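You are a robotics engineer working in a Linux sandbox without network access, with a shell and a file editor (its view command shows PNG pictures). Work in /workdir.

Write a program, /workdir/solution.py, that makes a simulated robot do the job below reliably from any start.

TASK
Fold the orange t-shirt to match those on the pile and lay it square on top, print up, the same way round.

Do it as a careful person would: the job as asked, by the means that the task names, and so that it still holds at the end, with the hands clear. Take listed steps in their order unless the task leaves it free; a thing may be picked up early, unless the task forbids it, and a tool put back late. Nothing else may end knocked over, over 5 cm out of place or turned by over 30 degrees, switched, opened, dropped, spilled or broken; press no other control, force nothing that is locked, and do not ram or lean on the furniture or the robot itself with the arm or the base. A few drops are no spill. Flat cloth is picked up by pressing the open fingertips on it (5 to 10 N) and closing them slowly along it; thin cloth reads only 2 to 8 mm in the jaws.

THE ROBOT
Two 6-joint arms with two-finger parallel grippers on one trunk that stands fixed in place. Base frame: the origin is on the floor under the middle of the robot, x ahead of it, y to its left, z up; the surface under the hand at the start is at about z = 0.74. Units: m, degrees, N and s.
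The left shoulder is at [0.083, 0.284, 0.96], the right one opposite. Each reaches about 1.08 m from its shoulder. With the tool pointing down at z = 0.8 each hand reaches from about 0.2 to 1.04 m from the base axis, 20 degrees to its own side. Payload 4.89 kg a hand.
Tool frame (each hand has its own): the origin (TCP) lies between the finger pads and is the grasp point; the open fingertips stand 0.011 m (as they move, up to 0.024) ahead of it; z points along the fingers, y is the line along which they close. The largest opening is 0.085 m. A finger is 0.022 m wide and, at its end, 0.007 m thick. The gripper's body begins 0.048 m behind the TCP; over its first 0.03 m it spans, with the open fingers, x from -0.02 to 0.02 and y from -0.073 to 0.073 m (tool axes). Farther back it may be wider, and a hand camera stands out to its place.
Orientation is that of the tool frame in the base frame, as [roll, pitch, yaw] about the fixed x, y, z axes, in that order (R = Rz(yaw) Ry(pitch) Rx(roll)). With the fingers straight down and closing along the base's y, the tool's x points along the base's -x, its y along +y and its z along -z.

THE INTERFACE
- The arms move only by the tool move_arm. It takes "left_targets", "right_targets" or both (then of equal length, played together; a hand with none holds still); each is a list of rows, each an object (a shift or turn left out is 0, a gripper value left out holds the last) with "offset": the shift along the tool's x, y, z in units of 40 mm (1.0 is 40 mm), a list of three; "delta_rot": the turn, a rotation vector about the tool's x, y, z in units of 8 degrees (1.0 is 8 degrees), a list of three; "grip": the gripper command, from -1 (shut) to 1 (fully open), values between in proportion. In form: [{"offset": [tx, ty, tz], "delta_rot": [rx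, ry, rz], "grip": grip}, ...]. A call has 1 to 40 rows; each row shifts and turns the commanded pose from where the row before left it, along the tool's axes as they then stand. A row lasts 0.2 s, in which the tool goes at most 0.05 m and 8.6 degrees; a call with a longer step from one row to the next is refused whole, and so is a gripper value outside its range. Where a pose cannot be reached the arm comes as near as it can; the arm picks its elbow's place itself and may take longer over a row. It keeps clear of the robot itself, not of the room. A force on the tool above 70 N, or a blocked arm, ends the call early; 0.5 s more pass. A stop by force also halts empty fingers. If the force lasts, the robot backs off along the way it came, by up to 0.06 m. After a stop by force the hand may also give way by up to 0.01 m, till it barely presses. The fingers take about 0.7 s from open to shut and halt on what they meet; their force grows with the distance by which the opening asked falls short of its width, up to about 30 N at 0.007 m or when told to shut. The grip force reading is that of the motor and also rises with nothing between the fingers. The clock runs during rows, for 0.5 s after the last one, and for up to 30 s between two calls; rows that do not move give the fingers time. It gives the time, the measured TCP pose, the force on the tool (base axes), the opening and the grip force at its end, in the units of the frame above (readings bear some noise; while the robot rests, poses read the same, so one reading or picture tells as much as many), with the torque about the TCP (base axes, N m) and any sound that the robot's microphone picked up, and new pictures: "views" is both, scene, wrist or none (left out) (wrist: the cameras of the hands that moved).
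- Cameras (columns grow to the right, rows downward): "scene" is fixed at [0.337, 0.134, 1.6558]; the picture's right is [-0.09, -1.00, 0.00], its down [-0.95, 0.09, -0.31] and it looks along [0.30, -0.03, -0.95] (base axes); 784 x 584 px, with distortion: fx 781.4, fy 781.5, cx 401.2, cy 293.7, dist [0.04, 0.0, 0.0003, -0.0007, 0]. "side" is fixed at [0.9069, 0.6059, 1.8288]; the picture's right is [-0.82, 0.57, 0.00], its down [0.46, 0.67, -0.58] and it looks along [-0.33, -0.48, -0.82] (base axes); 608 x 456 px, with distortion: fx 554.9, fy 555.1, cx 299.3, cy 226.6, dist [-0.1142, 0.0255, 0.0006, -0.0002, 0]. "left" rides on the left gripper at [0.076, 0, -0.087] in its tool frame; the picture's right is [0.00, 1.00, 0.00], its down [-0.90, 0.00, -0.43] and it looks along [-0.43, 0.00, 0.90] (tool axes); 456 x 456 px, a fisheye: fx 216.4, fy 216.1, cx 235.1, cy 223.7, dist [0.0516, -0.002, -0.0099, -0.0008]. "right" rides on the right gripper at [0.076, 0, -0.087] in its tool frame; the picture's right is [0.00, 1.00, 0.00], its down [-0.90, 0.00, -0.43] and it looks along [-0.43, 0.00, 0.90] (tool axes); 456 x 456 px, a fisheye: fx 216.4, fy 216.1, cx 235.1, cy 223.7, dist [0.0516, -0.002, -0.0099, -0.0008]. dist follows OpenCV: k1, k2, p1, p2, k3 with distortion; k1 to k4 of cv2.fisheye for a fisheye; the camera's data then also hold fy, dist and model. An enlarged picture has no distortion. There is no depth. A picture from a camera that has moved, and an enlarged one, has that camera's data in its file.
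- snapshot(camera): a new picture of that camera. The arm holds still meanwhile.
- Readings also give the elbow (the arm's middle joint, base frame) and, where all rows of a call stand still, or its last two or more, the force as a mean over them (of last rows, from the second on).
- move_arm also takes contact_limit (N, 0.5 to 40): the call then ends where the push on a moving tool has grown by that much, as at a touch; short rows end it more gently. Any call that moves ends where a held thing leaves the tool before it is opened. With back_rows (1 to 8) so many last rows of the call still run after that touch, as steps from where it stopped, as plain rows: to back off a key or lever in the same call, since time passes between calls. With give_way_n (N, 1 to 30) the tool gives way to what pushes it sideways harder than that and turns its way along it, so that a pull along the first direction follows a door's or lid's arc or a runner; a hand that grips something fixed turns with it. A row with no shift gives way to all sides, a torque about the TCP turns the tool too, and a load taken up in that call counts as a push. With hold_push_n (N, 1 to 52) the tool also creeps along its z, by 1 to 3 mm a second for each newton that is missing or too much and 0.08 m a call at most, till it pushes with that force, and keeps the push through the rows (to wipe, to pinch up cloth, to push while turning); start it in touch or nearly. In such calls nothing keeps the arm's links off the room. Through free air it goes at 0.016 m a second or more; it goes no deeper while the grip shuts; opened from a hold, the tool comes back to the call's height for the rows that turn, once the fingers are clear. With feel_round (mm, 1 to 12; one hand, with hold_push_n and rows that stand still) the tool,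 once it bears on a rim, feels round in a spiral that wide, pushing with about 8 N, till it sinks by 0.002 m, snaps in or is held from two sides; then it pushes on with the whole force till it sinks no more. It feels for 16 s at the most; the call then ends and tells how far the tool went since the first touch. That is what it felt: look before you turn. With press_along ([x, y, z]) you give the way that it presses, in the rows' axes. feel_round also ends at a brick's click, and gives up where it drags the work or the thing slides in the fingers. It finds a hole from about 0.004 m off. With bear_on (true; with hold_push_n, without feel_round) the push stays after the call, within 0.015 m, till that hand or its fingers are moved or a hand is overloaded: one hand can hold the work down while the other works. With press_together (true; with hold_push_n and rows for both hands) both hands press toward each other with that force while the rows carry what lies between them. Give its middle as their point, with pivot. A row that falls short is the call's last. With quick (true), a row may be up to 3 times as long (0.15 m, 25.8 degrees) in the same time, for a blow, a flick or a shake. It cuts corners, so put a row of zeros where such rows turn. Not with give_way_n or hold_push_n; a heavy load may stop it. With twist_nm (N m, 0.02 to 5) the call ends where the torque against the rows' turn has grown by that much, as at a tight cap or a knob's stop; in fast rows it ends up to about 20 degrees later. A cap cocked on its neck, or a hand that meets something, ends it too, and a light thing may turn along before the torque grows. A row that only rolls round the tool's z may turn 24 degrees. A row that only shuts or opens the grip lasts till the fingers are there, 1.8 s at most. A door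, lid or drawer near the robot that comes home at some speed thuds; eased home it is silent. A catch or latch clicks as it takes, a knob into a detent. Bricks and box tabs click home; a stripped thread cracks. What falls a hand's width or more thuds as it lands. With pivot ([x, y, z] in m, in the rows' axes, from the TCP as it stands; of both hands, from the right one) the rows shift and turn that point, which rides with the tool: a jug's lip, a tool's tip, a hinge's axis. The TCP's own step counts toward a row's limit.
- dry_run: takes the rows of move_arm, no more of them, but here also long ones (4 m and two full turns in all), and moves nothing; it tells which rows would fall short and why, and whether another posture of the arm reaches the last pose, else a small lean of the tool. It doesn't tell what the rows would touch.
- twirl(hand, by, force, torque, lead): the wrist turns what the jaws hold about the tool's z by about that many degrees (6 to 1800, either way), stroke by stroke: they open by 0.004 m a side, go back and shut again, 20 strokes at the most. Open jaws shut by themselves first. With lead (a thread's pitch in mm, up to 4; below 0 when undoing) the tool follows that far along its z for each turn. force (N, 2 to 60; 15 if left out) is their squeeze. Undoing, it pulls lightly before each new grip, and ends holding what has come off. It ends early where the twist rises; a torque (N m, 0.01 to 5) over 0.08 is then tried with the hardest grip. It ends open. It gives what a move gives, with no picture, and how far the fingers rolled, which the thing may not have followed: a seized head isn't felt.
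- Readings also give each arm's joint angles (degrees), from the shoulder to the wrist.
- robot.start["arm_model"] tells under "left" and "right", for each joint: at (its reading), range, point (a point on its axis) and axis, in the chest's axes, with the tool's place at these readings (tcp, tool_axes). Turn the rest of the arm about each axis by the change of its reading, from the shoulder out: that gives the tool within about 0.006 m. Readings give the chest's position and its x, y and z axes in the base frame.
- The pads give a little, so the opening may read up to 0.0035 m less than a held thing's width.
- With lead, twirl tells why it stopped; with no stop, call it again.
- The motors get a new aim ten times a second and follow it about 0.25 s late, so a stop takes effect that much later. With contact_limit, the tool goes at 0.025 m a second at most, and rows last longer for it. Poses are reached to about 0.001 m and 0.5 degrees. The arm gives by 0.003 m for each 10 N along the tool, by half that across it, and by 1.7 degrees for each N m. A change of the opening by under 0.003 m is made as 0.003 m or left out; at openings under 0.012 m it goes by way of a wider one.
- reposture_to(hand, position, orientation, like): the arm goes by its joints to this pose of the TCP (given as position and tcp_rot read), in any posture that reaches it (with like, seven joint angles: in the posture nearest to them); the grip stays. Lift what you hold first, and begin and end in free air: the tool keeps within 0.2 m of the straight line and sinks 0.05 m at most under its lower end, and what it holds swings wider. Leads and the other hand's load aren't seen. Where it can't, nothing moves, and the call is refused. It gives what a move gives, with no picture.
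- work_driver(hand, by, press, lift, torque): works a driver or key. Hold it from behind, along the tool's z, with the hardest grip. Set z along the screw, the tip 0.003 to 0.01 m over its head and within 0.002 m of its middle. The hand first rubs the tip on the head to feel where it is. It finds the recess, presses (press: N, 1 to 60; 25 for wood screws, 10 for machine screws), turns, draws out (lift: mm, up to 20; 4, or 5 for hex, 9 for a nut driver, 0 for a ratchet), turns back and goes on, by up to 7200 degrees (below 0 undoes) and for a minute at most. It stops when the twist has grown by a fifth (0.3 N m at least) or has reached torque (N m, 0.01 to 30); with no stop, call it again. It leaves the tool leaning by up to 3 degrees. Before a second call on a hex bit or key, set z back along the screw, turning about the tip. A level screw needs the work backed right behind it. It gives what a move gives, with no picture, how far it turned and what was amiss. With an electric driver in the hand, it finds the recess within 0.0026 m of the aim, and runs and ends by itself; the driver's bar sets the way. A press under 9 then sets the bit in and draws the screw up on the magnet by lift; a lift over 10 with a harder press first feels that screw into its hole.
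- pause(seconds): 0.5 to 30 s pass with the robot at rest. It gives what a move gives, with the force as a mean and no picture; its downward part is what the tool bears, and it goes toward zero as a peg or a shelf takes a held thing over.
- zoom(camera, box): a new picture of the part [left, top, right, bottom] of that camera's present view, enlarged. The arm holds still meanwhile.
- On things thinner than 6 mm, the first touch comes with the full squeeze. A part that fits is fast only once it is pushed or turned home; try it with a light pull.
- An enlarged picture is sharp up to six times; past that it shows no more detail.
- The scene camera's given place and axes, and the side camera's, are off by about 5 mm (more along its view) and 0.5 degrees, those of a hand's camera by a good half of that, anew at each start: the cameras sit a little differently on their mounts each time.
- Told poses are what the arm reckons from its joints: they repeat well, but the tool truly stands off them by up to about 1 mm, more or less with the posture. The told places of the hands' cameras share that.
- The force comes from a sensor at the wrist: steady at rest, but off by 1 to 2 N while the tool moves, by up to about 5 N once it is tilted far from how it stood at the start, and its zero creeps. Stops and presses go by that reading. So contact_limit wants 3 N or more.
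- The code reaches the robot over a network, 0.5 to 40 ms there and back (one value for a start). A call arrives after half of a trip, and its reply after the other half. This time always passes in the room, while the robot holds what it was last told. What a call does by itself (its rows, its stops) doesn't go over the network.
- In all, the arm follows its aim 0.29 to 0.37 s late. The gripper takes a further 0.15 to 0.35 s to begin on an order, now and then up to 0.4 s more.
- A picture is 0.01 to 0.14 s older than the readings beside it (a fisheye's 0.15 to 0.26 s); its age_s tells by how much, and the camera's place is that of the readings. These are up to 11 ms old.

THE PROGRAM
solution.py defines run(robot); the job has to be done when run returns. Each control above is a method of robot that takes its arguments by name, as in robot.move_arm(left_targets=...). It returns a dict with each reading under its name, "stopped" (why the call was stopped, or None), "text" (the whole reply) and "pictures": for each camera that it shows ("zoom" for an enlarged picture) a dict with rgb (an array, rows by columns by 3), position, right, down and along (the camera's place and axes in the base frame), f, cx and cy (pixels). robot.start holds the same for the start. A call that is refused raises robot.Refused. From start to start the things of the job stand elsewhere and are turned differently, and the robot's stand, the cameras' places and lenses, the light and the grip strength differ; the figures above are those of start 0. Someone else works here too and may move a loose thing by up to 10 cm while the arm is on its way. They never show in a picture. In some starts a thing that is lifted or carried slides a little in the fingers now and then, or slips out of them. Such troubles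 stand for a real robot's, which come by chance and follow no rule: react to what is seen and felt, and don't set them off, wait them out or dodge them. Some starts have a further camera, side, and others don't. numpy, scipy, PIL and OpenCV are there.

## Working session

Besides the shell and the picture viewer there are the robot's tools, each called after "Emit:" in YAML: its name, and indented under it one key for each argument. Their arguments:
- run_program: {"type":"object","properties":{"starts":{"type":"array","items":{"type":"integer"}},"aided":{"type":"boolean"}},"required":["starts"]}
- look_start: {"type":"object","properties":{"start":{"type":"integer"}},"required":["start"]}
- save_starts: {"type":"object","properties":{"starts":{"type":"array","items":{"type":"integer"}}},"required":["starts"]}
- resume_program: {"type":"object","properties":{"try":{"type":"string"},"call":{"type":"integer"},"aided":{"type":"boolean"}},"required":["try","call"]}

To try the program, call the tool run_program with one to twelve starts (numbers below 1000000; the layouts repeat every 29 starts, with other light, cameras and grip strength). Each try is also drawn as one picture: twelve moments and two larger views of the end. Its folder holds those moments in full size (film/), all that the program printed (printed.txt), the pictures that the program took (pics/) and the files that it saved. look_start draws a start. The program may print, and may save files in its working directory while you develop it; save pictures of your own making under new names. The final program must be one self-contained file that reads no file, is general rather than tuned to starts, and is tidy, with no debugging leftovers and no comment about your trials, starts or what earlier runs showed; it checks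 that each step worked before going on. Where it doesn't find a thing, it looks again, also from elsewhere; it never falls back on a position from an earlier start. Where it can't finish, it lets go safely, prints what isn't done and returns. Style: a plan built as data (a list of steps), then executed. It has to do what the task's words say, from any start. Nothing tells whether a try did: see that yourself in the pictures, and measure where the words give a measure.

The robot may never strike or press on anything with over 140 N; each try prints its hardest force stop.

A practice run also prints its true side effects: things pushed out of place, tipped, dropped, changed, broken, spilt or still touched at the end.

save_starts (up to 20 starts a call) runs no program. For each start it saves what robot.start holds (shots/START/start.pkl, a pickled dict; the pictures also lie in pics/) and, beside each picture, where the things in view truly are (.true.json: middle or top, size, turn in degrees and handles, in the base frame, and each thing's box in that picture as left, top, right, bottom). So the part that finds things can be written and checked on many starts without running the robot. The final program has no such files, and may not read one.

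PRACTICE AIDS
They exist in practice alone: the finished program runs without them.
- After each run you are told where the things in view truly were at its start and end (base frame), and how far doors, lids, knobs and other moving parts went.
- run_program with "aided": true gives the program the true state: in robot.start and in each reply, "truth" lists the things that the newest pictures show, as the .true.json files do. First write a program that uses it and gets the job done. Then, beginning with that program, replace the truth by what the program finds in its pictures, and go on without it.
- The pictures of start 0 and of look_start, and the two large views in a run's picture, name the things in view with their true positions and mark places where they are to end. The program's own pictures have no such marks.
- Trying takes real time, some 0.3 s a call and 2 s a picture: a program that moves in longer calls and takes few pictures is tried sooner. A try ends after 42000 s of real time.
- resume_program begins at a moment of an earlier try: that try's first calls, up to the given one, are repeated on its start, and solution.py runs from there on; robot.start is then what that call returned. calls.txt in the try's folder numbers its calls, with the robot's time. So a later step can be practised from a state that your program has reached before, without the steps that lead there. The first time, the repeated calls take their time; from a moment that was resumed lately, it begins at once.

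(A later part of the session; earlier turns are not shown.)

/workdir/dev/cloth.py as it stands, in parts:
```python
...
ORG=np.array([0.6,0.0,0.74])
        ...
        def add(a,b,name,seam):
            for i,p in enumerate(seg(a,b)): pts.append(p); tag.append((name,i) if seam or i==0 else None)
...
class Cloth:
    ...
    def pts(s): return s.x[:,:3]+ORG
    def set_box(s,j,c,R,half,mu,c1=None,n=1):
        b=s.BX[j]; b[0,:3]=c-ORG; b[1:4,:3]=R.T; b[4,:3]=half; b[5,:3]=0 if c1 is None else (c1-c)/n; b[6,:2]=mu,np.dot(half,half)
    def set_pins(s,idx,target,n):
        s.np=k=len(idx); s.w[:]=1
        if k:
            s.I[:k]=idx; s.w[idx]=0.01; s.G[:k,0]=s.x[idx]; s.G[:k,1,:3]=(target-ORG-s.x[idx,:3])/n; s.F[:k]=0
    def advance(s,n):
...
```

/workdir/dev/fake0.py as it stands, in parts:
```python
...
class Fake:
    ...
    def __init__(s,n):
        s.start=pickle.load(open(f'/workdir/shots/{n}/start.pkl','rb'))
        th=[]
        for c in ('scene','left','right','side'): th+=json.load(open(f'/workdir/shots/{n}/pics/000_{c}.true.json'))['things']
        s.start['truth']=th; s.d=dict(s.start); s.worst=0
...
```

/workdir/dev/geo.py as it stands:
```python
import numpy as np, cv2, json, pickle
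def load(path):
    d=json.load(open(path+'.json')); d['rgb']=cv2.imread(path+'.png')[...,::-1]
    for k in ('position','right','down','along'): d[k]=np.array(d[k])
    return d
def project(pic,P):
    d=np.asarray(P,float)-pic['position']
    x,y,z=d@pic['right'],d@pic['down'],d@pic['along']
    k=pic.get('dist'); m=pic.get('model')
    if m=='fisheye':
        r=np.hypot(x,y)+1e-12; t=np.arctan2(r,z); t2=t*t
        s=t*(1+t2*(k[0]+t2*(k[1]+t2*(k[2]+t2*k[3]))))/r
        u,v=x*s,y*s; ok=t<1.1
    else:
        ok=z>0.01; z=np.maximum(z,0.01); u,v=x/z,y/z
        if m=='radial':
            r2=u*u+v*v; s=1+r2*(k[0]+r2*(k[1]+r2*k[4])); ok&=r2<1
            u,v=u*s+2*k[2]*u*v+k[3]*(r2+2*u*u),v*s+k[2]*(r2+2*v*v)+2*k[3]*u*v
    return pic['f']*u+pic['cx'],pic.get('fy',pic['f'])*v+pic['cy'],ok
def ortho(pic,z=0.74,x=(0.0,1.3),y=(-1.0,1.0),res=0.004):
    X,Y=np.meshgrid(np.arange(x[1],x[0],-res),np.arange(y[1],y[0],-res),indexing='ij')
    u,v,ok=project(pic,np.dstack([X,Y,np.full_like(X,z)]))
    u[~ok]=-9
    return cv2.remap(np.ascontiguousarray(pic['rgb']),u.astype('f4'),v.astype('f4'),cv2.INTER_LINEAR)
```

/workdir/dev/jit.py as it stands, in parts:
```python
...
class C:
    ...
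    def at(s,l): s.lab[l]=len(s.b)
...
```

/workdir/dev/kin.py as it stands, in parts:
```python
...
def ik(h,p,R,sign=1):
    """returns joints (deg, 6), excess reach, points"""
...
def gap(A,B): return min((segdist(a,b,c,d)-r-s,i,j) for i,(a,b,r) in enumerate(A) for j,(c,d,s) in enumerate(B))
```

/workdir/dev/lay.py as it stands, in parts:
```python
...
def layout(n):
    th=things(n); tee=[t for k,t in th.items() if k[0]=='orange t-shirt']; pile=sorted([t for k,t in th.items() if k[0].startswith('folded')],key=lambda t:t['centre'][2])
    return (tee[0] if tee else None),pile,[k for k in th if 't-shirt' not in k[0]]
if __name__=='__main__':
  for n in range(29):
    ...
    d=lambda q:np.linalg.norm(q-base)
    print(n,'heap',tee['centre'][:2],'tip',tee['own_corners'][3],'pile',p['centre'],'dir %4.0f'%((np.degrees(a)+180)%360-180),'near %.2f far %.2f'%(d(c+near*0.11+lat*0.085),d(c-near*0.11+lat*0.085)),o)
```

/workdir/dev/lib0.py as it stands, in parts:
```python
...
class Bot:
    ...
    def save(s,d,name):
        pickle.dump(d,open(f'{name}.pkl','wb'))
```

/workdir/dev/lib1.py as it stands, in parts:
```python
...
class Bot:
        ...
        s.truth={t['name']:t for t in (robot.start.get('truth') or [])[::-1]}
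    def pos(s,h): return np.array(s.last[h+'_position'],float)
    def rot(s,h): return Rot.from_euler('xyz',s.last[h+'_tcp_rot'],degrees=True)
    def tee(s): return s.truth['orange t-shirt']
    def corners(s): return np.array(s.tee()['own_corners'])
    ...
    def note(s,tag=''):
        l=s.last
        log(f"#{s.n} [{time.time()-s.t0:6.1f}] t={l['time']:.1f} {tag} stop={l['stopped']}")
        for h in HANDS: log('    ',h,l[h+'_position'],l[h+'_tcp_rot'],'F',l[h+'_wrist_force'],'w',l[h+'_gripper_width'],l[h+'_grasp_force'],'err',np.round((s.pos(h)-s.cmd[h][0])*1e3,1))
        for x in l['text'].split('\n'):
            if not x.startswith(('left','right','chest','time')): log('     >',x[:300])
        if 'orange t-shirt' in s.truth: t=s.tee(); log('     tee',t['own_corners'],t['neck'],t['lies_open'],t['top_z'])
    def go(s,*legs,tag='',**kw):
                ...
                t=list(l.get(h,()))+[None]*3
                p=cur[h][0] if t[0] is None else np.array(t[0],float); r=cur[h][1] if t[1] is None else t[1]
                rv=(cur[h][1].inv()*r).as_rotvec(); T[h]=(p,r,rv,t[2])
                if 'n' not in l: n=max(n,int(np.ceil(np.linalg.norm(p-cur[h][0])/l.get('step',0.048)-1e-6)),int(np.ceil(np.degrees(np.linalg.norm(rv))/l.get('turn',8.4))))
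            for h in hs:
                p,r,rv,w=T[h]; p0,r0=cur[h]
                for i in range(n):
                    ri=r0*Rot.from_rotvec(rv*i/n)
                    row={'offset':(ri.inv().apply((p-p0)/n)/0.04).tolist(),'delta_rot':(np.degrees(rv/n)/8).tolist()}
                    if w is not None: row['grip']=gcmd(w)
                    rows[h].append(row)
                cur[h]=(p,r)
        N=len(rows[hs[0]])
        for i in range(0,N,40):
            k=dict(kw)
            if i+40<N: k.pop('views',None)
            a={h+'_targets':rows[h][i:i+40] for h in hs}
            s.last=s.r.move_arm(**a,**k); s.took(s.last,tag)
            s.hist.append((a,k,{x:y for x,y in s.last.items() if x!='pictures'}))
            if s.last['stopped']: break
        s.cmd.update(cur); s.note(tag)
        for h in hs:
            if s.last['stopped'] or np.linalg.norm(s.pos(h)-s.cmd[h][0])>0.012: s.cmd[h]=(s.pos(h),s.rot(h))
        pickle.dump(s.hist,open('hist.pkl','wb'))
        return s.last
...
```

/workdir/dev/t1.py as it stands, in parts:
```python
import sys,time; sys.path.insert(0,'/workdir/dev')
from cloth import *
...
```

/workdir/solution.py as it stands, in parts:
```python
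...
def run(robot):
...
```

View /workdir/view/a.jpg

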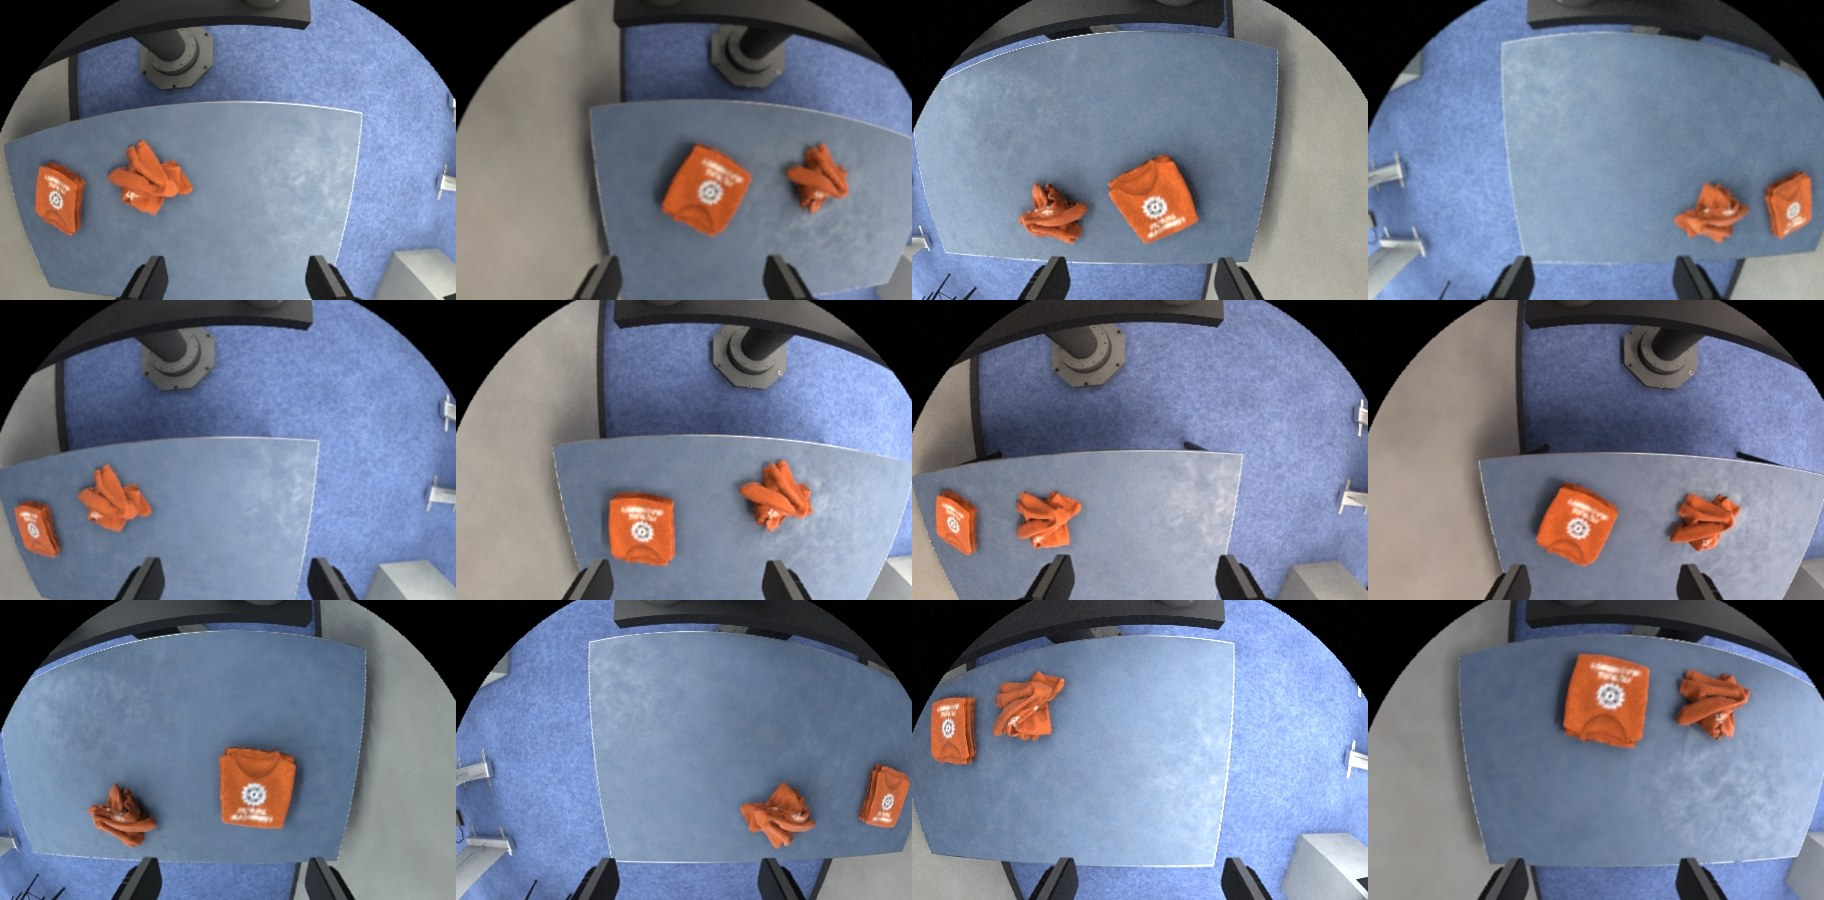

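View /workdir/view/b.jpg

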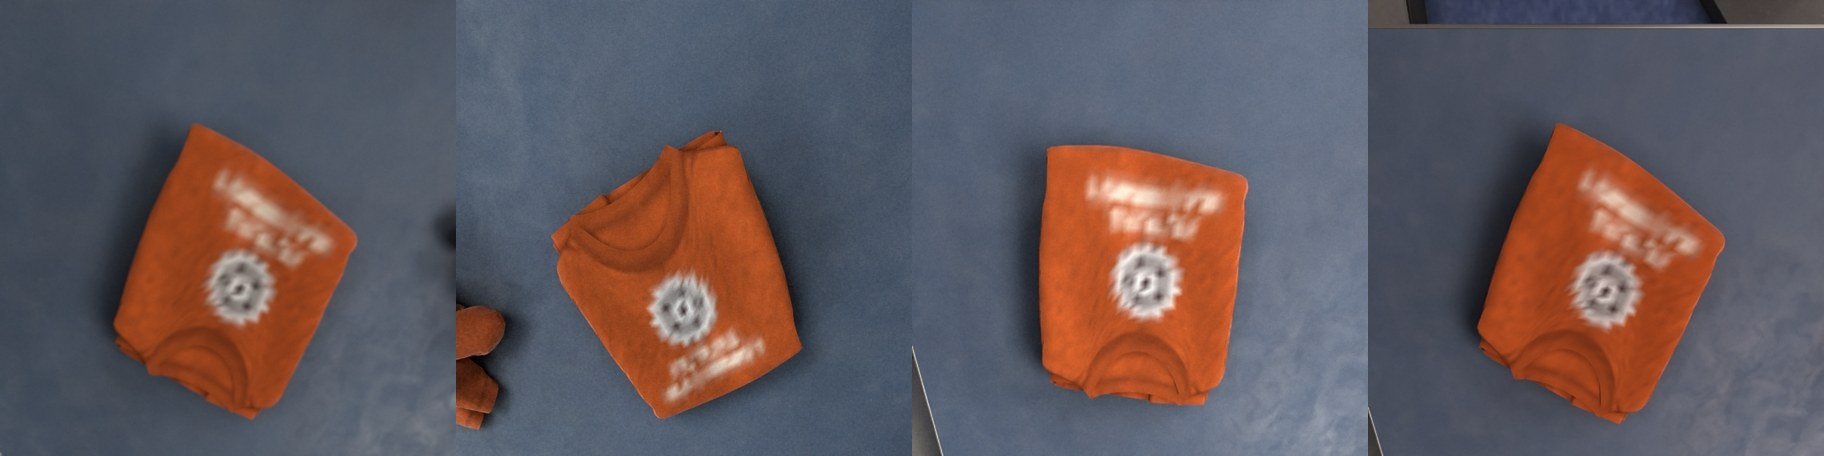

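```bash
cd /workdir; cat > dev/render.py <<'E'
import numpy as np, cv2, pickle
from jit import jit, inline
import geo
from cloth import f4
@jit
def raster(V,T,nt,W_,H_,zb,out):
    # V: (u,v,depth,ok); out per pixel (b1,b2,tri,facing)
    for t in range(nt):
        a=ld(V,ldi(T,t*3)); b=ld(V,ldi(T,t*3+1)); c=ld(V,ldi(T,t*3+2))
        if min(min(W(a),W(b)),W(c))<0.5: continue
        lo=max(min(min(a,b),c),0.0)+0.999; hi=max(max(a,b),c)
        x0=toint(X(lo)); y0=toint(Y(lo)); x1=toint(X(hi))+1; y1=toint(Y(hi))+1
        if x1>W_: x1=W_
        if y1>H_: y1=H_
        e=b-a; f=c-a; det=X(e)*Y(f)-Y(e)*X(f)
        if abs(det)<1e-9: continue
        q=1.0/det
        for y in range(y0,y1):
            dy=tofloat(y)-Y(a)
            for x in range(x0,x1):
                dx=tofloat(x)-X(a); s=(dx*Y(f)-dy*X(f))*q; r=(X(e)*dy-Y(e)*dx)*q
                if min(min(s,r),1.0-s-r)<-0.0001: continue
                z=Z(a)+s*Z(e)+r*Z(f); i=y*W_+x
                if z<ldf(zb,i):
                    stf(zb,i,z); st(out,i,s*vec(1.0,0.0,0.0,0.0)+r*vec(0.0,1.0,0.0,0.0)+tofloat(t+1)*vec(0.0,0.0,1.0,0.0)+det*vec(0.0,0.0,0.0,1.0))
    return 0
ORANGE=(205,92,40)
def atlas():
    A=np.zeros((600,2400,3),'u1'); A[:]=ORANGE
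    P=lambda u,v,f=0:(int(300+u*1000+600*f),int(30+v*1000))
    dk=(165,70,30)
    for f in (0,1):
        for s in (1,-1):
            cv2.line(A,P(s*.147,.045,f),P(s*.169,.19,f),dk,2); cv2.line(A,P(s*.252,.112,f),P(s*.193,.203,f),dk,2)
        cv2.line(A,P(-.168,.45,f),P(.168,.45,f),dk,2); cv2.ellipse(A,P(0,0,f),(68,70 if f==0 else 25),0,0,180,dk,3)
    g=np.array([(300+(36 if (i//2)%2 else 29)*np.cos(i*np.pi/32),167+(36 if (i//2)%2 else 29)*np.sin(i*np.pi/32)) for i in range(64)],'i4')
    cv2.fillPoly(A,[g],(215,215,220)); cv2.circle(A,(300,167),22,(110,115,130),-1); cv2.circle(A,(300,167),9,(220,220,225),4)
    for txt,v,w in (('FUTURE',.195,85),('MACHINIST',.22,125)):
        m=np.zeros((60,400),'u1'); cv2.putText(m,txt,(5,45),0,1.5,255,7); x,y,a,b=cv2.boundingRect(m); m=cv2.resize(m[y:y+b,x:x+a],(w,17),interpolation=cv2.INTER_AREA)[:,::-1,None]/255
        x,y=300-w//2,int(30+v*1000-8); A[y:y+17,x:x+w]=A[y:y+17,x:x+w]*(1-m)+m*np.array([235,215,205])
    d=pickle.load(open('/workdir/runs/004_start2/pilezoom.pkl','rb')); p=d['pictures']['zoom'] if 'pictures' in d else d.get('zoom',d)
    from lay import layout
    t=layout(2)[1][-1]; a=np.radians(t['yaw']); U,V=np.meshgrid((np.arange(300)-150)/1000,(np.arange(300)-150)/1000)
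    u,v,ok=geo.project(p,np.dstack([t['centre'][0]+U*np.cos(a)-V*np.sin(a),t['centre'][1]+U*np.sin(a)+V*np.cos(a),U*0+0.8]))
    top=cv2.remap(np.ascontiguousarray(p['rgb']),u.astype('f4'),v.astype('f4'),1); bad=top[...,2].astype(int)>top[...,0]-40; bad[50:250,70:230]=0; top[bad]=(170,72,30)
    A[:300,1200:1500]=np.clip(top*1.1,0,255)
    rng=np.random.default_rng(0)
    A[300:600,1200:1500]=np.clip(np.array([100,122,155])+cv2.resize(rng.normal(0,3,(30,30)),(300,300))[...,None],0,255)
    A[:,1500:1800]=(85,108,185); A[:,1800:2000]=(35,35,38); A[:,2000:2200]=(150,150,150); A[:,2200:]=(225,228,235)
    return A
ATLAS=atlas(); COL=dict(floor=(1650,100),dark=(1900,100),grey=(2100,100),white=(2300,100),orange=(20,580))
def grid(o,a,b,na,nb,uv):
    s,t=np.meshgrid(np.linspace(0,1,na+1),np.linspace(0,1,nb+1),indexing='ij'); s=s.ravel()[:,None]; t=t.ravel()[:,None]
    V=np.asarray(o)+s*np.asarray(a)+t*np.asarray(b); i=(np.arange(na)[:,None]*(nb+1)+np.arange(nb)).ravel()
    T=np.r_[np.c_[i,i+nb+1,i+1],np.c_[i+1,i+nb+1,i+nb+2]]
    UV=np.tile(COL[uv],(len(V),1)) if isinstance(uv,str) else np.array(uv[0])+s*np.array(uv[1])+t*np.array(uv[2])
    n=np.cross(a,b); return V,T,UV[T].astype('f4'),np.tile(n/np.linalg.norm(n),(len(V),1))
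def box(c,R,h,col,n=2):
    out=[]
    for k in range(3):
        a,b,d=R[:,(k+1)%3]*h[(k+1)%3],R[:,(k+2)%3]*h[(k+2)%3],R[:,k]*h[k]
        out+=[grid(c+s*d-a-b,2*a,2*b,n,n,col) for s in (1,-1)]
    return out
def rod(a,b,r,col):
    z=b-a; l=np.linalg.norm(z); z=z/l; x=np.cross(z,[.3,.5,.8]); x/=np.linalg.norm(x)
    return box((a+b)/2,np.c_[x,np.cross(z,x),z],[r*.85,r*.85,l/2+r*.5],col,3)
def merge(parts):
    off=np.cumsum([0]+[len(p[0]) for p in parts])
    return np.vstack([p[0] for p in parts]),np.vstack([p[1]+o for p,o in zip(parts,off)]).astype('i4'),np.vstack([p[2] for p in parts]),np.vstack([p[3] for p in parts])
def room(tab):
    x0,x1,y0,y1=tab; P=[grid([x0,y0,.74],[x1-x0,0,0],[0,y1-y0,0],24,44,((1205,305),(290,0),(0,290))),grid([-1.5,-2.5,0],[4.5,0,0],[0,5,0],36,40,'floor')]
    for x in (x0,x1): P.append(grid([x-.0015,y0,.7402],[.003,0,0],[0,y1-y0,0],1,44,'white'))
    for y in (y0,y1): P.append(grid([x0,y-.0015,.7402],[x1-x0,0,0],[0,.003,0],24,1,'white'))
    return merge(P+box(np.array([.06,0,.77]),np.eye(3),[.1,.54,.025],'dark',10))
def pile(items):
    P=[]
    for c,yaw in items:
        a=np.radians(yaw); R=np.array([[np.cos(a),-np.sin(a),0],[np.sin(a),np.cos(a),0],[0,0,1]]); h=np.array([.105,.12,.0095])
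        P+=box(np.array(c),R,h,'orange',6)
    P.append(grid(np.array(c)+R@(h*[-1,-1,1.03]),R[:,0]*2*h[0],R[:,1]*2*h[1],10,10,((1350-105,150-120),(210,0),(0,240))))
    return merge(P)
def hand(p,R,w,ext):
    P=box(p-0.075*R[:,2],R,[.02,.04,.027],'dark')
    for s in (1,-1):
        P+=box(p+s*(w/2+.0035)*R[:,1]+(ext-.02)*R[:,2],R,[.011,.0035,.02],'dark')+rod(p+s*(w/2+.008)*R[:,1]+(ext-.04)*R[:,2],p+s*.055*R[:,1]-.06*R[:,2],.01,'dark')
    return P
def shirt(c):
    UV=np.c_[300+c.uv[:,0]*1000,30+c.uv[:,1]*1000][c.T]+np.array([600,0])*c.tf[:,None,None]
    V=c.pts().astype(float); n=np.cross(V[c.T[:,1]]-V[c.T[:,0]],V[c.T[:,2]]-V[c.T[:,0]]); N=np.zeros_like(V); np.add.at(N,c.T.ravel(),np.repeat(n,3,0))
    return V,c.T,UV.astype('f4'),N/(np.linalg.norm(N,axis=1)[:,None]+1e-12)
def draw(cam,size,parts,rng=None,nshirt=0):
    V,T,UV,N=merge(parts); u,v,ok=geo.project({**cam,'wide':1},V); d=np.linalg.norm(V-cam['position'],axis=1)
    ok=(V-cam['position'])@cam['along']>0.25*d
    Wd,H=size; zb=np.full(Wd*H,9,'f4'); out=np.zeros((Wd*H,4),'f4')
    raster(np.ascontiguousarray(np.c_[u,v,d,ok],'f4'),T,len(T),Wd,H,zb,out)
    t=np.maximum(out[:,2].astype(int)-1,0); b1=out[:,:1]; b2=out[:,1:2]; uv=UV[t]; uv=uv[:,0]*(1-b1-b2)+uv[:,1]*b1+uv[:,2]*b2
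    inner=(t<nshirt)&(out[:,3]>0); uv[inner]=COL['orange']
    sh=(0.45+0.55*np.abs(N@np.array([.3,.2,.93]))).astype('f4')[T]; sh=sh[t]; sh=sh[:,:1]*(1-b1-b2)+sh[:,1:2]*b1+sh[:,2:]*b2
    im=cv2.remap(ATLAS,uv[:,0].reshape(H,Wd),uv[:,1].reshape(H,Wd),1)*sh.reshape(H,Wd,1)
    z=zb.reshape(H,Wd); im*=(1-np.clip(np.clip(z-cv2.blur(cv2.erode(z,np.ones((3,3))),(3,3))-z*2.5/cam['f'],0,.004)*70,0,.4))[...,None]
    im[z>8]=(120,120,120)
    if cam.get('model')=='fisheye':
        y,x=np.mgrid[:H,:Wd]; im[np.hypot(x-cam['cx'],y-cam['cy'])>250]=0
    if rng is not None: im=cv2.GaussianBlur(im,(0,0),0.7)+rng.normal(0,2,im.shape).astype('f4')
    return np.clip(im,0,255).astype('u1')
def lookat(p,t,up,f,size):
    p=np.array(p,float); a=np.array(t)-p; a/=np.linalg.norm(a); r=np.cross(a,up); r/=np.linalg.norm(r)
    return dict(position=p,along=a,right=r,down=np.cross(a,r),f=f,cx=size[0]/2,cy=size[1]/2)
E
cat > dev/emu.py <<'E'
"""Offline stand-in for the robot: own cloth, own renderer."""
import sys; sys.path.insert(0,'/workdir/dev')
import numpy as np, cv2, pickle, copy, time, os
from scipy.spatial.transform import Rotation as Rot
import kin, render, lay
from cloth import *
HANDS=('left','right'); DT=0.01
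EDGE={0:.40,1:.18,2:.50,4:.34,7:.545,13:.19,14:.49,21:.24,24:.35,27:.2,6:.19,28:.40}
def ext(w): return np.interp(w,[0,.02,.04,.06,.085],[.0242,.0243,.0228,.019,.011])
def Rz(a): return Rot.from_euler('z',a,degrees=True).as_matrix()
class Refused(Exception): pass
class Robot:
    Refused=Refused
    def __init__(s,n,seed=0,aided=False,params=None,heap=None,slip=0.0):
        s.rng=np.random.default_rng(seed*100+n); s.aided=aided; s.n=n; s.slip=slip
        st=pickle.load(open(f'/workdir/shots/{n}/start.pkl','rb')); tee,pl,_=lay.layout(n); s.pl=pl
        pc=np.array(pl[-1]['centre']); hc=tee['centre']
        x0=EDGE.get(n,0.2 if pc[1]>0 else max(0.2,min(hc[0],pc[0])-0.24)); yc=pc[1]-np.sign(pc[1])*0.36
        s.tab=(x0,x0+.75,yc-.7,yc+.7); s.room=render.room(s.tab)
        s.params=params or {}; s.c=c=Cloth(**s.params)
        c.set_box(0,np.array([x0+.375,yc,.641]),np.eye(3),np.array([.375,.7,.1]),c.mut); c.set_box(2,np.array([.6,0,-.5]),np.eye(3),np.array([3,3,.5]),.5); c.nb=3
        s.put_pile(np.zeros(2))
        if heap is not None:
            X=np.load(f'/workdir/dev/heaps/{heap}.npy'); tip=X[c.corners[3]]; want=np.array(tee['own_corners'][3])-hc
            X=X@Rz(np.degrees(np.arctan2(want[1],want[0])-np.arctan2(tip[1],tip[0]))).T+[hc[0],hc[1],0]; c.x[:,:3]=X-ORG
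        s.cam={k:{a:b for a,b in p.items() if a!='rgb'} for k,p in st['pictures'].items()}; s.size={k:p['rgb'].shape[1::-1] for k,p in st['pictures'].items()}
        s.err={k:(s.rng.normal(0,.0015,3),Rot.from_rotvec(s.rng.normal(0,.003,3)).as_matrix()) for k in s.cam}
        s.cmd={h:(np.array(st[h+'_position']),Rot.from_euler('xyz',st[h+'_tcp_rot'],degrees=True)) for h in HANDS}
        s.p={h:s.cmd[h][0].copy() for h in HANDS}; s.R={h:s.cmd[h][1].as_matrix() for h in HANDS}
        s.w={h:.085 for h in HANDS}; s.wc=dict(s.w); s.held={h:None for h in HANDS}; s.closing={h:False for h in HANDS}; s.F={h:np.zeros(3) for h in HANDS}
        s.t=0; s.calm=99; s.calls=0; s.film=[]; s.warned=set(); s.awake=0; s.longest=0; s.notes=[]; s.filmdt=None; s.model=st['arm_model']
        s.start=s.reply(None,list(s.cam)); s.start['arm_model']=s.model
    def put_pile(s,d):
        for p in s.pl: p['centre']=[p['centre'][0]+d[0],p['centre'][1]+d[1],p['centre'][2]]
        p=s.pl[-1]; s.pilemesh=render.pile([(q['centre'],q['yaw']) for q in s.pl])
        s.c.set_box(1,np.array([*p['centre'][:2],.75]),Rz(p['yaw']),np.array([.106,.121,.053]),0.6)
    def warn(s,key,msg):
        if (key,s.calls) not in s.warned: s.warned.add((key,s.calls)); s.notes.append(msg); print(f'  !! call {s.calls} t={s.t:.1f} {msg}')
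    def parts(s,own=None,arms=True):
        P=[render.shirt(s.c),s.room,s.pilemesh]
        for h in HANDS:
            P+=render.hand(s.p[h],s.R[h],s.w[h],ext(s.w[h]))
            if arms:
                caps=kin.ik(h,s.p[h],s.R[h])[2]
                for a,b,r in caps[:4] if h==own else caps[:6]+caps[8:]: P+=render.rod(a,b,r,'grey')
        return P
    def camera(s,k):
        c=dict(s.cam[k])
        if k in HANDS:
            R=s.R[k]; c.update(position=s.p[k]+R@[.076,0,-.087],right=R@[0,1,0],down=R@[-.9038,0,-.4279],along=R@[-.4279,0,.9038])
        return c
    def shoot(s,k,c,size):
        d,E=s.err[k]; true={**c,'position':c['position']+d,**{a:E@c[a] for a in ('right','down','along')}}
        return {**c,'rgb':render.draw(true,size,s.parts(k),s.rng,len(s.c.T))}
    def truth(s):
        X=s.c.pts().astype(float)
        return [dict(name='orange t-shirt',centre=((X.min(0)+X.max(0))/2).round(3).tolist(),own_corners=X[s.c.corners].round(3).tolist(),neck=X[s.c.neck].round(3).tolist(),top_z=round(X[:,2].max(),3),lies_open=0)]+s.pl[::-1]
    def reply(s,stopped,cams=()):
        d=dict(stopped=stopped,text='',time=s.t,pictures={k:s.shoot(k,s.camera(k),s.size[k]) for k in cams})
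        for h in HANDS:
            d[h+'_position']=s.p[h].round(4).tolist(); d[h+'_tcp_rot']=Rot.from_matrix(s.R[h]).as_euler('xyz',degrees=True).round(1).tolist()
            d[h+'_wrist_force']=s.F[h].round(1).tolist(); d[h+'_gripper_width']=round(s.w[h],4); d[h+'_grasp_force']=20.*(s.wc[h]<.003)
            d[h+'_joint angles']=np.insert(kin.ik(h,s.p[h],s.R[h])[0],2,0).round(1).tolist()
        if s.aided: d['truth']=s.truth()
        return d
    def capture(s,h):
        X=s.c.pts().astype(float); R=s.R[h]; w=s.w[h]; tip=s.p[h]+R[:,2]*ext(w)
        y=R[:,1]*[1,1,0]; y/=np.linalg.norm(y); x=np.cross([0,0,1],y); d=X-tip; a=d@x; b=d@y
        m=(abs(a)<.013)&(abs(b)<w/2+.008)&(d[:,2]<.035)&(d[:,2]>-.012)
        if not m.any() or d[m,2].max()<-.006: return None
        under=[(m&(b*g>w/2-.005)).any() for g in (1,-1)]
        if all(under): m&=abs(b)>w/2-.007
        i=np.flatnonzero(m); g=np.sign(b[i]); zc=d[i,2].mean(); hgt=d[i,2]-zc; end=np.empty((len(i),3))
        if all(under): loc=lambda f:np.c_[a[i],b[i]-g*f*(w/2-.003),d[i,2]]
        else:
            g=1 if under[0] else -1 if under[1] else np.sign(b[i].mean()); e=min(w/2,(b[i]*g).max()); r=e-b[i]*g
            loc=lambda f:np.c_[a[i],g*(e*(1-f)-r*np.cos(1.3*f)+hgt*np.sin(1.3*f)),zc+hgt*np.cos(1.3*f)+r*np.sin(1.3*f)]
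        M=np.c_[x,y,[0,0,1]]; nl=max(1,len(i)/(0.026*(w*.7+.008)/0.000146))
        return dict(i=i,w0=w,path=[(tip+loc(f)@M.T-s.p[h])@R for f in np.linspace(0,1,11)],f=0,gap=min(.009,.0012*max(2,nl)))
    def tick(s,target):
        I=[]; G=[]; near=False
        for h in HANDS:
            if h in target: s.p[h],s.R[h]=target[h]
            if s.wc[h]<s.w[h]-1e-6:
                if s.wc[h]<.015 and not s.closing[h]: s.closing[h]=True; s.held[h]=s.capture(h)
                s.w[h]=max(s.wc[h],s.w[h]-.1*DT,s.held[h]['gap'] if s.held[h] else 0)
            elif s.wc[h]>s.w[h]+1e-6:
                s.w[h]=min(s.wc[h],s.w[h]+.1*DT)
                if s.w[h]>.016: s.held[h]=None; s.closing[h]=False
            H=s.held[h]
            if H and s.slip and s.p[h][2]>.85 and s.rng.random()<s.slip*DT: s.held[h]=H=None; s.slipped=h; print('  slip',h,round(s.t,1))
            if H:
                H['f']=f=max(H['f'],min(1,(H['w0']-s.w[h])/max(H['w0']-.013,.002))); k=min(int(f*10),9); q=f*10-k
                I.append(H['i']); G.append(s.p[h]+(H['path'][k]*(1-q)+H['path'][k+1]*q)@s.R[h].T)
        if I: s.calm=0
        if s.calm<30:
            s.c.set_pins(np.concatenate(I) if I else [],np.vstack(G) if I else None,20); F=s.c.advance(20); k=0; s.awake+=DT
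            for h in HANDS:
                n=len(s.held[h]['i']) if s.held[h] else 0; s.F[h]=0.9*s.F[h]+0.1*F[k:k+n].sum(0); k+=n
            s.calm=s.calm+(1 if np.percentile(abs(s.c.v),98)<.02 else .15)
        else:
            s.c.v[:]=0
            for h in HANDS: s.F[h]*=0
        s.t+=DT
        if s.filmdt and int(s.t/s.filmdt)!=int((s.t-DT)/s.filmdt) and s.calm<30: s.frame()
    def check(s):
        C={}
        for h in HANDS:
            q,ex,C[h]=kin.ik(h,s.p[h],s.R[h])
            if ex>0.001: s.warn(h+'reach',f'{h} out of reach by {ex:.3f} at {s.p[h].round(2)}')
            if q[2]>164 or not -66<q[3]<273 or abs(q[5])>175 or not 12<q[4]<168: s.warn(h+'joint',f'{h} joint limit {q.round()}')
            for j,(a,b,r) in enumerate(C[h]):
                for e in (a,b):
                    p=s.pl[-1]; l=(e-p['centre'])@Rz(p['yaw']); floor=.802 if abs(l[0])<.1075+r*.7 and abs(l[1])<.122+r*.7 else .74
                    if j>1 and e[2]-r<floor-(.008 if j==7 else 0): s.warn(h+'low',f'{h} part {j} touches {"pile" if floor>.75 else "table"}')
        if np.linalg.norm(s.p['left']-s.p['right'])<.55:
            g=kin.gap(C['left'][2:],C['right'][2:])
            if g[0]<.01: s.warn('gap',f'arms {g[0]:.3f} apart, parts {g[1]+2},{g[2]+2}')
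    def move_arm(s,left_targets=None,right_targets=None,views=None,quick=False,contact_limit=None,**kw):
        assert not kw,kw
        rows={h:r for h,r in zip(HANDS,(left_targets,right_targets)) if r}; N=len(next(iter(rows.values()))); s.calls+=1; a0=s.awake
        if not all(len(r)==N for r in rows.values()) or N>40: raise Refused('rows')
        path={h:[] for h in rows}; grips={h:[] for h in rows}; cur={h:s.cmd[h] for h in rows}; w={h:s.wc[h] for h in rows}; m=3 if quick else 1
        for k in range(N):
            n=20
            for h in rows:
                x=rows[h][k]; o=np.array(x.get('offset',[0,0,0]))*.04; t=np.array(x.get('delta_rot',[0,0,0]))*8.
                if np.linalg.norm(o)>.05*m or (np.linalg.norm(t)>8.6*m and not (abs(t[:2]).max()+abs(o).max()<1e-6 and abs(t[2])<=24)) or abs(x.get('grip',0))>1: raise Refused(f'row too long {o} {t}')
                if contact_limit: n=max(n,int(np.linalg.norm(o)/.025/DT))
                if 'grip' in x and abs(o).max()+abs(t).max()<1e-6 and abs((x['grip']+1)*.0425-w[h])>.003: n=max(n,int((abs((x['grip']+1)*.0425-w[h])/.1+.3)/DT))
            for h in rows:
                x=rows[h][k]; o=np.array(x.get('offset',[0,0,0]))*.04; t=np.radians(np.array(x.get('delta_rot',[0,0,0]))*8.); p,r=cur[h]; f=np.arange(1,n+1)[:,None]/n
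                if 'grip' in x: w[h]=(x['grip']+1)*.0425
                path[h].append(np.c_[p+f*r.apply(o),(r*Rot.from_rotvec(f*t)).as_matrix().reshape(n,9)]); grips[h]+=[w[h]]*n; cur[h]=(p+r.apply(o),r*Rot.from_rotvec(t))
        ker=np.convolve(np.ones(20),np.exp(-np.arange(28)/7.)); ker=np.r_[np.zeros(3),ker/ker.sum()]; S={}
        for h in rows:
            A=np.vstack(path[h]); first=np.r_[s.cmd[h][0],s.cmd[h][1].as_matrix().ravel()]; path[h]=A; A=np.vstack([np.tile(first,(len(ker)-1,1)),A,np.tile(A[-1],(50,1))])
            A=np.stack([np.convolve(A[:,j],ker,'valid') for j in range(12)],1); S[h]=(A[:,:3],Rot.from_matrix(A[:,3:].reshape(-1,3,3)).as_matrix())
        stopped=None; F0={h:s.F[h].copy() for h in rows}; s.slipped=None
        for i in range(len(A)):
            for h in rows:
                if i>=25: s.wc[h]=grips[h][min(i-25,len(grips[h])-1)]
            s.tick({h:(S[h][0][i],S[h][1][i]) for h in rows})
            if i%10==0: s.check()
            if contact_limit and any(np.linalg.norm(s.F[h]-F0[h])>contact_limit for h in rows): stopped='stopped: the force on the tool changed by as much as was asked'
            if contact_limit and any((s.p[h]+s.R[h][:,2]*ext(s.w[h]))[2]<.7385 for h in rows): stopped='stopped: the force on the tool changed by as much as was asked'
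            if s.slipped: stopped=f'stopped ({s.slipped} hand): the held thing left the tool'
            if stopped:
                cur={h:(s.p[h].copy(),Rot.from_matrix(s.R[h])) for h in rows}
                for _ in range(50): s.tick({})
                break
        s.cmd.update(cur)
        if s.awake-a0>7: s.warn('long',f'{s.awake-a0:.1f} s of cloth in one call')
        if s.awake>a0 and not s.filmdt: s.frame()
        return s.reply(stopped,{None:[],'none':[],'scene':['scene'],'wrist':list(rows),'both':['scene']+list(rows)}[views])
    def pause(s,seconds):
        for _ in range(int(seconds/DT)): s.tick({})
        return s.reply(None)
    def snapshot(s,camera): return s.reply(None,[camera])
    def zoom(s,camera,box):
        c=s.camera(camera); l,t,r,b=box; k=456/max(r-l,b-t); c={a:v for a,v in c.items() if a not in ('dist','model','fy')}
        c.update(f=c['f']*k,cx=(c['cx']-l)*k,cy=(c['cy']-t)*k); d=s.reply(None); d['pictures']={'zoom':s.shoot(camera,c,(456,456))}; return d
    def frame(s,tag=''):
        X=s.c.pts(); c=(X.min(0)+X.max(0))/2; high=X[:,2].max()>.9
        cam=render.lookat(c+([.9,.55,.45] if high else [-.12,0,1.1]),c,[0,0,1] if high else [1,0,0],380 if high else 420,(300,260))
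        im=render.draw(cam,(300,260),s.parts(arms=False),None,len(s.c.T)).copy(); cv2.putText(im,f'{s.calls} {s.t:.1f} {tag}',(3,14),0,.45,(255,255,0),1); s.film.append(im)
    def sheet(s,path,cols=6,sel=None):
        F=s.film if sel is None else s.film[sel]; F=F+[F[0]*0]*(-len(F)%cols)
        cv2.imwrite(path,np.vstack([np.hstack(F[i:i+cols]) for i in range(0,len(F),cols)])[...,::-1],[1,80])
def make_heap(seed):
    rng=np.random.default_rng(seed); c=Cloth(); c.set_box(0,np.array([.6,0,.641]),np.eye(3),np.array([.9,.9,.1]),.5); c.nb=1
    q=[rng.uniform(-.15,.15),rng.uniform(.05,.42)]; idx=np.flatnonzero(np.hypot(*(c.uv-q).T)<.014); P0=c.pts()[idx]; m=P0.mean(0); ph=rng.uniform(0,6,2)
    for i in range(330):
        t=i*DT; z=np.interp(t,[0,1.2,1.6,3.3],[0,.55,.55,.07]); a=np.interp(t,[1.6,3.3],[0,rng.uniform(0,1)*0+150*(-1)**seed])
        c.set_pins(idx,m+(P0-m)@Rz(a).T+[.03*np.sin(4*t+ph[0])*min(t,1),.03*np.sin(3*t+ph[1])*min(t,1),z],20); c.advance(20)
    c.set_pins([],None,20)
    for i in range(120): c.advance(20)
    X=c.pts().astype(float); X[:,:2]-=(X[:,:2].min(0)+X[:,:2].max(0))/2; os.makedirs('/workdir/dev/heaps',exist_ok=True); np.save(f'/workdir/dev/heaps/{seed}.npy',X)
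    return X,c
if __name__=='__main__':
    for k in sys.argv[1:]:
        X,c=make_heap(int(k)); print(k,np.ptp(X,axis=0).round(3),[(round(np.hypot(*X[i,:2]),3),round(X[i,2],3)) for i in c.corners],np.hypot(*X[:,:2].T).max().round(3))
E
grep -n "f=='sti'" dev/jit.py; (python3 dev/emu.py 0 1 2 3 4 5 &  python3 dev/emu.py 6 7 8 9 10 11; wait) 2>&1 | sed 's/np.float64//g' | tail -20
```

```text
188:                if f=='sti': r=s.ireg(v,0); s.gp([0x89],r,s.addr(p,i,4,1),0)
0 [0.231 0.236 0.117] [((0.105), (0.741)), ((0.076), (0.741)), ((0.11), (0.749)), ((0.104), (0.741))] 0.145
1 [0.26  0.231 0.084] [((0.105), (0.741)), ((0.076), (0.77)), ((0.124), (0.75)), ((0.123), (0.768))] 0.152
2 [0.236 0.264 0.105] [((0.143), (0.755)), ((0.146), (0.746)), ((0.102), (0.744)), ((0.062), (0.755))] 0.148
3 [0.271 0.234 0.087] [((0.108), (0.741)), ((0.02), (0.741)), ((0.098), (0.741)), ((0.132), (0.741))] 0.161
4 [0.213 0.261 0.091] [((0.123), (0.741)), ((0.1), (0.741)), ((0.145), (0.755)), ((0.11), (0.742))] 0.145
5 [0.25  0.237 0.103] [((0.112), (0.741)), ((0.109), (0.741)), ((0.139), (0.741)), ((0.092), (0.741))] 0.156
6 [0.225 0.226 0.113] [((0.12), (0.741)), ((0.134), (0.741)), ((0.063), (0.741)), ((0.062), (0.741))] 0.139
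7 [0.266 0.287 0.091] [((0.097), (0.741)), ((0.129), (0.745)), ((0.155), (0.751)), ((0.036), (0.741))] 0.155
8 [0.25  0.268 0.087] [((0.127), (0.741)), ((0.109), (0.744)), ((0.067), (0.741)), ((0.173), (0.741))] 0.173
9 [0.216 0.28  0.089] [((0.099), (0.741)), ((0.106), (0.743)), ((0.02), (0.799)), ((0.127), (0.746))] 0.149
10 [0.28  0.246 0.097] [((0.036), (0.741)), ((0.114), (0.741)), ((0.162), (0.741)), ((0.092), (0.741))] 0.162
11 [0.272 0.207 0.097] [((0.088), (0.741)), ((0.045), (0.754)), ((0.137), (0.741)), ((0.136), (0.741))] 0.143
```

```bash
cd /workdir; cat > dev/t2.py <<'E'
import sys,os,time; sys.path.insert(0,'/workdir/dev')
import emu,importlib.util
os.makedirs('/tmp/e',exist_ok=True); os.chdir('/tmp/e')
n=int(sys.argv[1]); sp=importlib.util.spec_from_file_location('sol',f'/workdir/runs/005_start{n}/solution.py'); m=importlib.util.module_from_spec(sp); sp.loader.exec_module(m)
t=time.time(); r=emu.Robot(n,aided=True,heap=8,params=eval(sys.argv[2])); m.run(r); print(r.t,time.time()-t); r.frame(); r.sheet('/workdir/view/a.jpg')
import cv2,numpy as np
cv2.imwrite('/workdir/view/b.jpg',np.hstack([r.snapshot(k)['pictures'][k]['rgb'][:456] for k in ('left','right','scene')])[...,::-1])
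E
python3 dev/t2.py 26 "{}"; grep -E "^#|tee" /tmp/e/log.txt | grep -A1 -E "shake|trail|diag|laid|stretch|fling" | cut -c1-150 | grep -v '^--'; grep -A2 "diag" /tmp/e/log.txt | cut -c1-100
```

```text
  !! call 10 t=25.8 right out of reach by 0.007 at [0.62 0.15 1.17]
  !! call 11 t=26.6 right out of reach by 0.107 at [0.67 0.19 1.25]
48.519999999998916 85.91393160820007
#5 [  14.0] t=9.9 shake stop=None
     tee [[0.71, 0.124, 1.089], [0.589, 0.074, 0.927], [0.617, 0.109, 0.977], [0.64, 0.128, 1.38]] [0.68, 0.116, 1.242] 0 1.419
#6 [  21.5] t=13.4 trail stop=None
     tee [[0.608, 0.317, 0.741], [0.57, 0.108, 0.741], [0.603, 0.146, 0.752], [0.629, 0.493, 0.86]] [0.591, 0.41, 0.741] 0 0.899
#9 [  32.3] t=19.7 diag stop=None
     tee [[0.729, 0.198, 0.968], [0.778, 0.016, 1.142], [0.798, 0.032, 1.135], [0.777, 0.487, 1.144]] [0.786, 0.311, 1.082] 0 1.186
#11 [  37.2] t=22.6 laid stop=None
     tee [[0.613, 0.201, 0.741], [0.468, 0.013, 0.771], [0.496, 0.032, 0.768], [0.469, 0.493, 0.78]] [0.509, 0.312, 0.742] 0 0.816
#18 [  64.6] t=35.8 stretch stop=stopped: the force on the tool changed by as much as was asked
     tee [[0.804, 0.128, 1.151], [0.782, -0.02, 1.26], [0.799, 0.033, 1.286], [0.805, 0.477, 1.278]] [0.837, 0.285, 1.264] 0 1.321
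#20 [  79.2] t=39.3 fling stop=None
     tee [[0.483, 0.142, 0.742], [0.346, -0.023, 0.773], [0.37, 0.035, 0.783], [0.37, 0.477, 0.776]] [0.399, 0.286, 0.746] 0 0.821
#9 [  32.3] t=19.7 diag stop=None
     left [0.77, 0.4683, 1.17] [-174.6, 19.3, -179.1] F [0.0, -1.8, -0.3] w 0.0034 20.0 err [ 0. -0.
     right [0.77, 0.0177, 1.17] [174.6, 19.3, 179.1] F [-0.0, 1.8, -0.3] w 0.0024 20.0 err [0. 0. 0.
```

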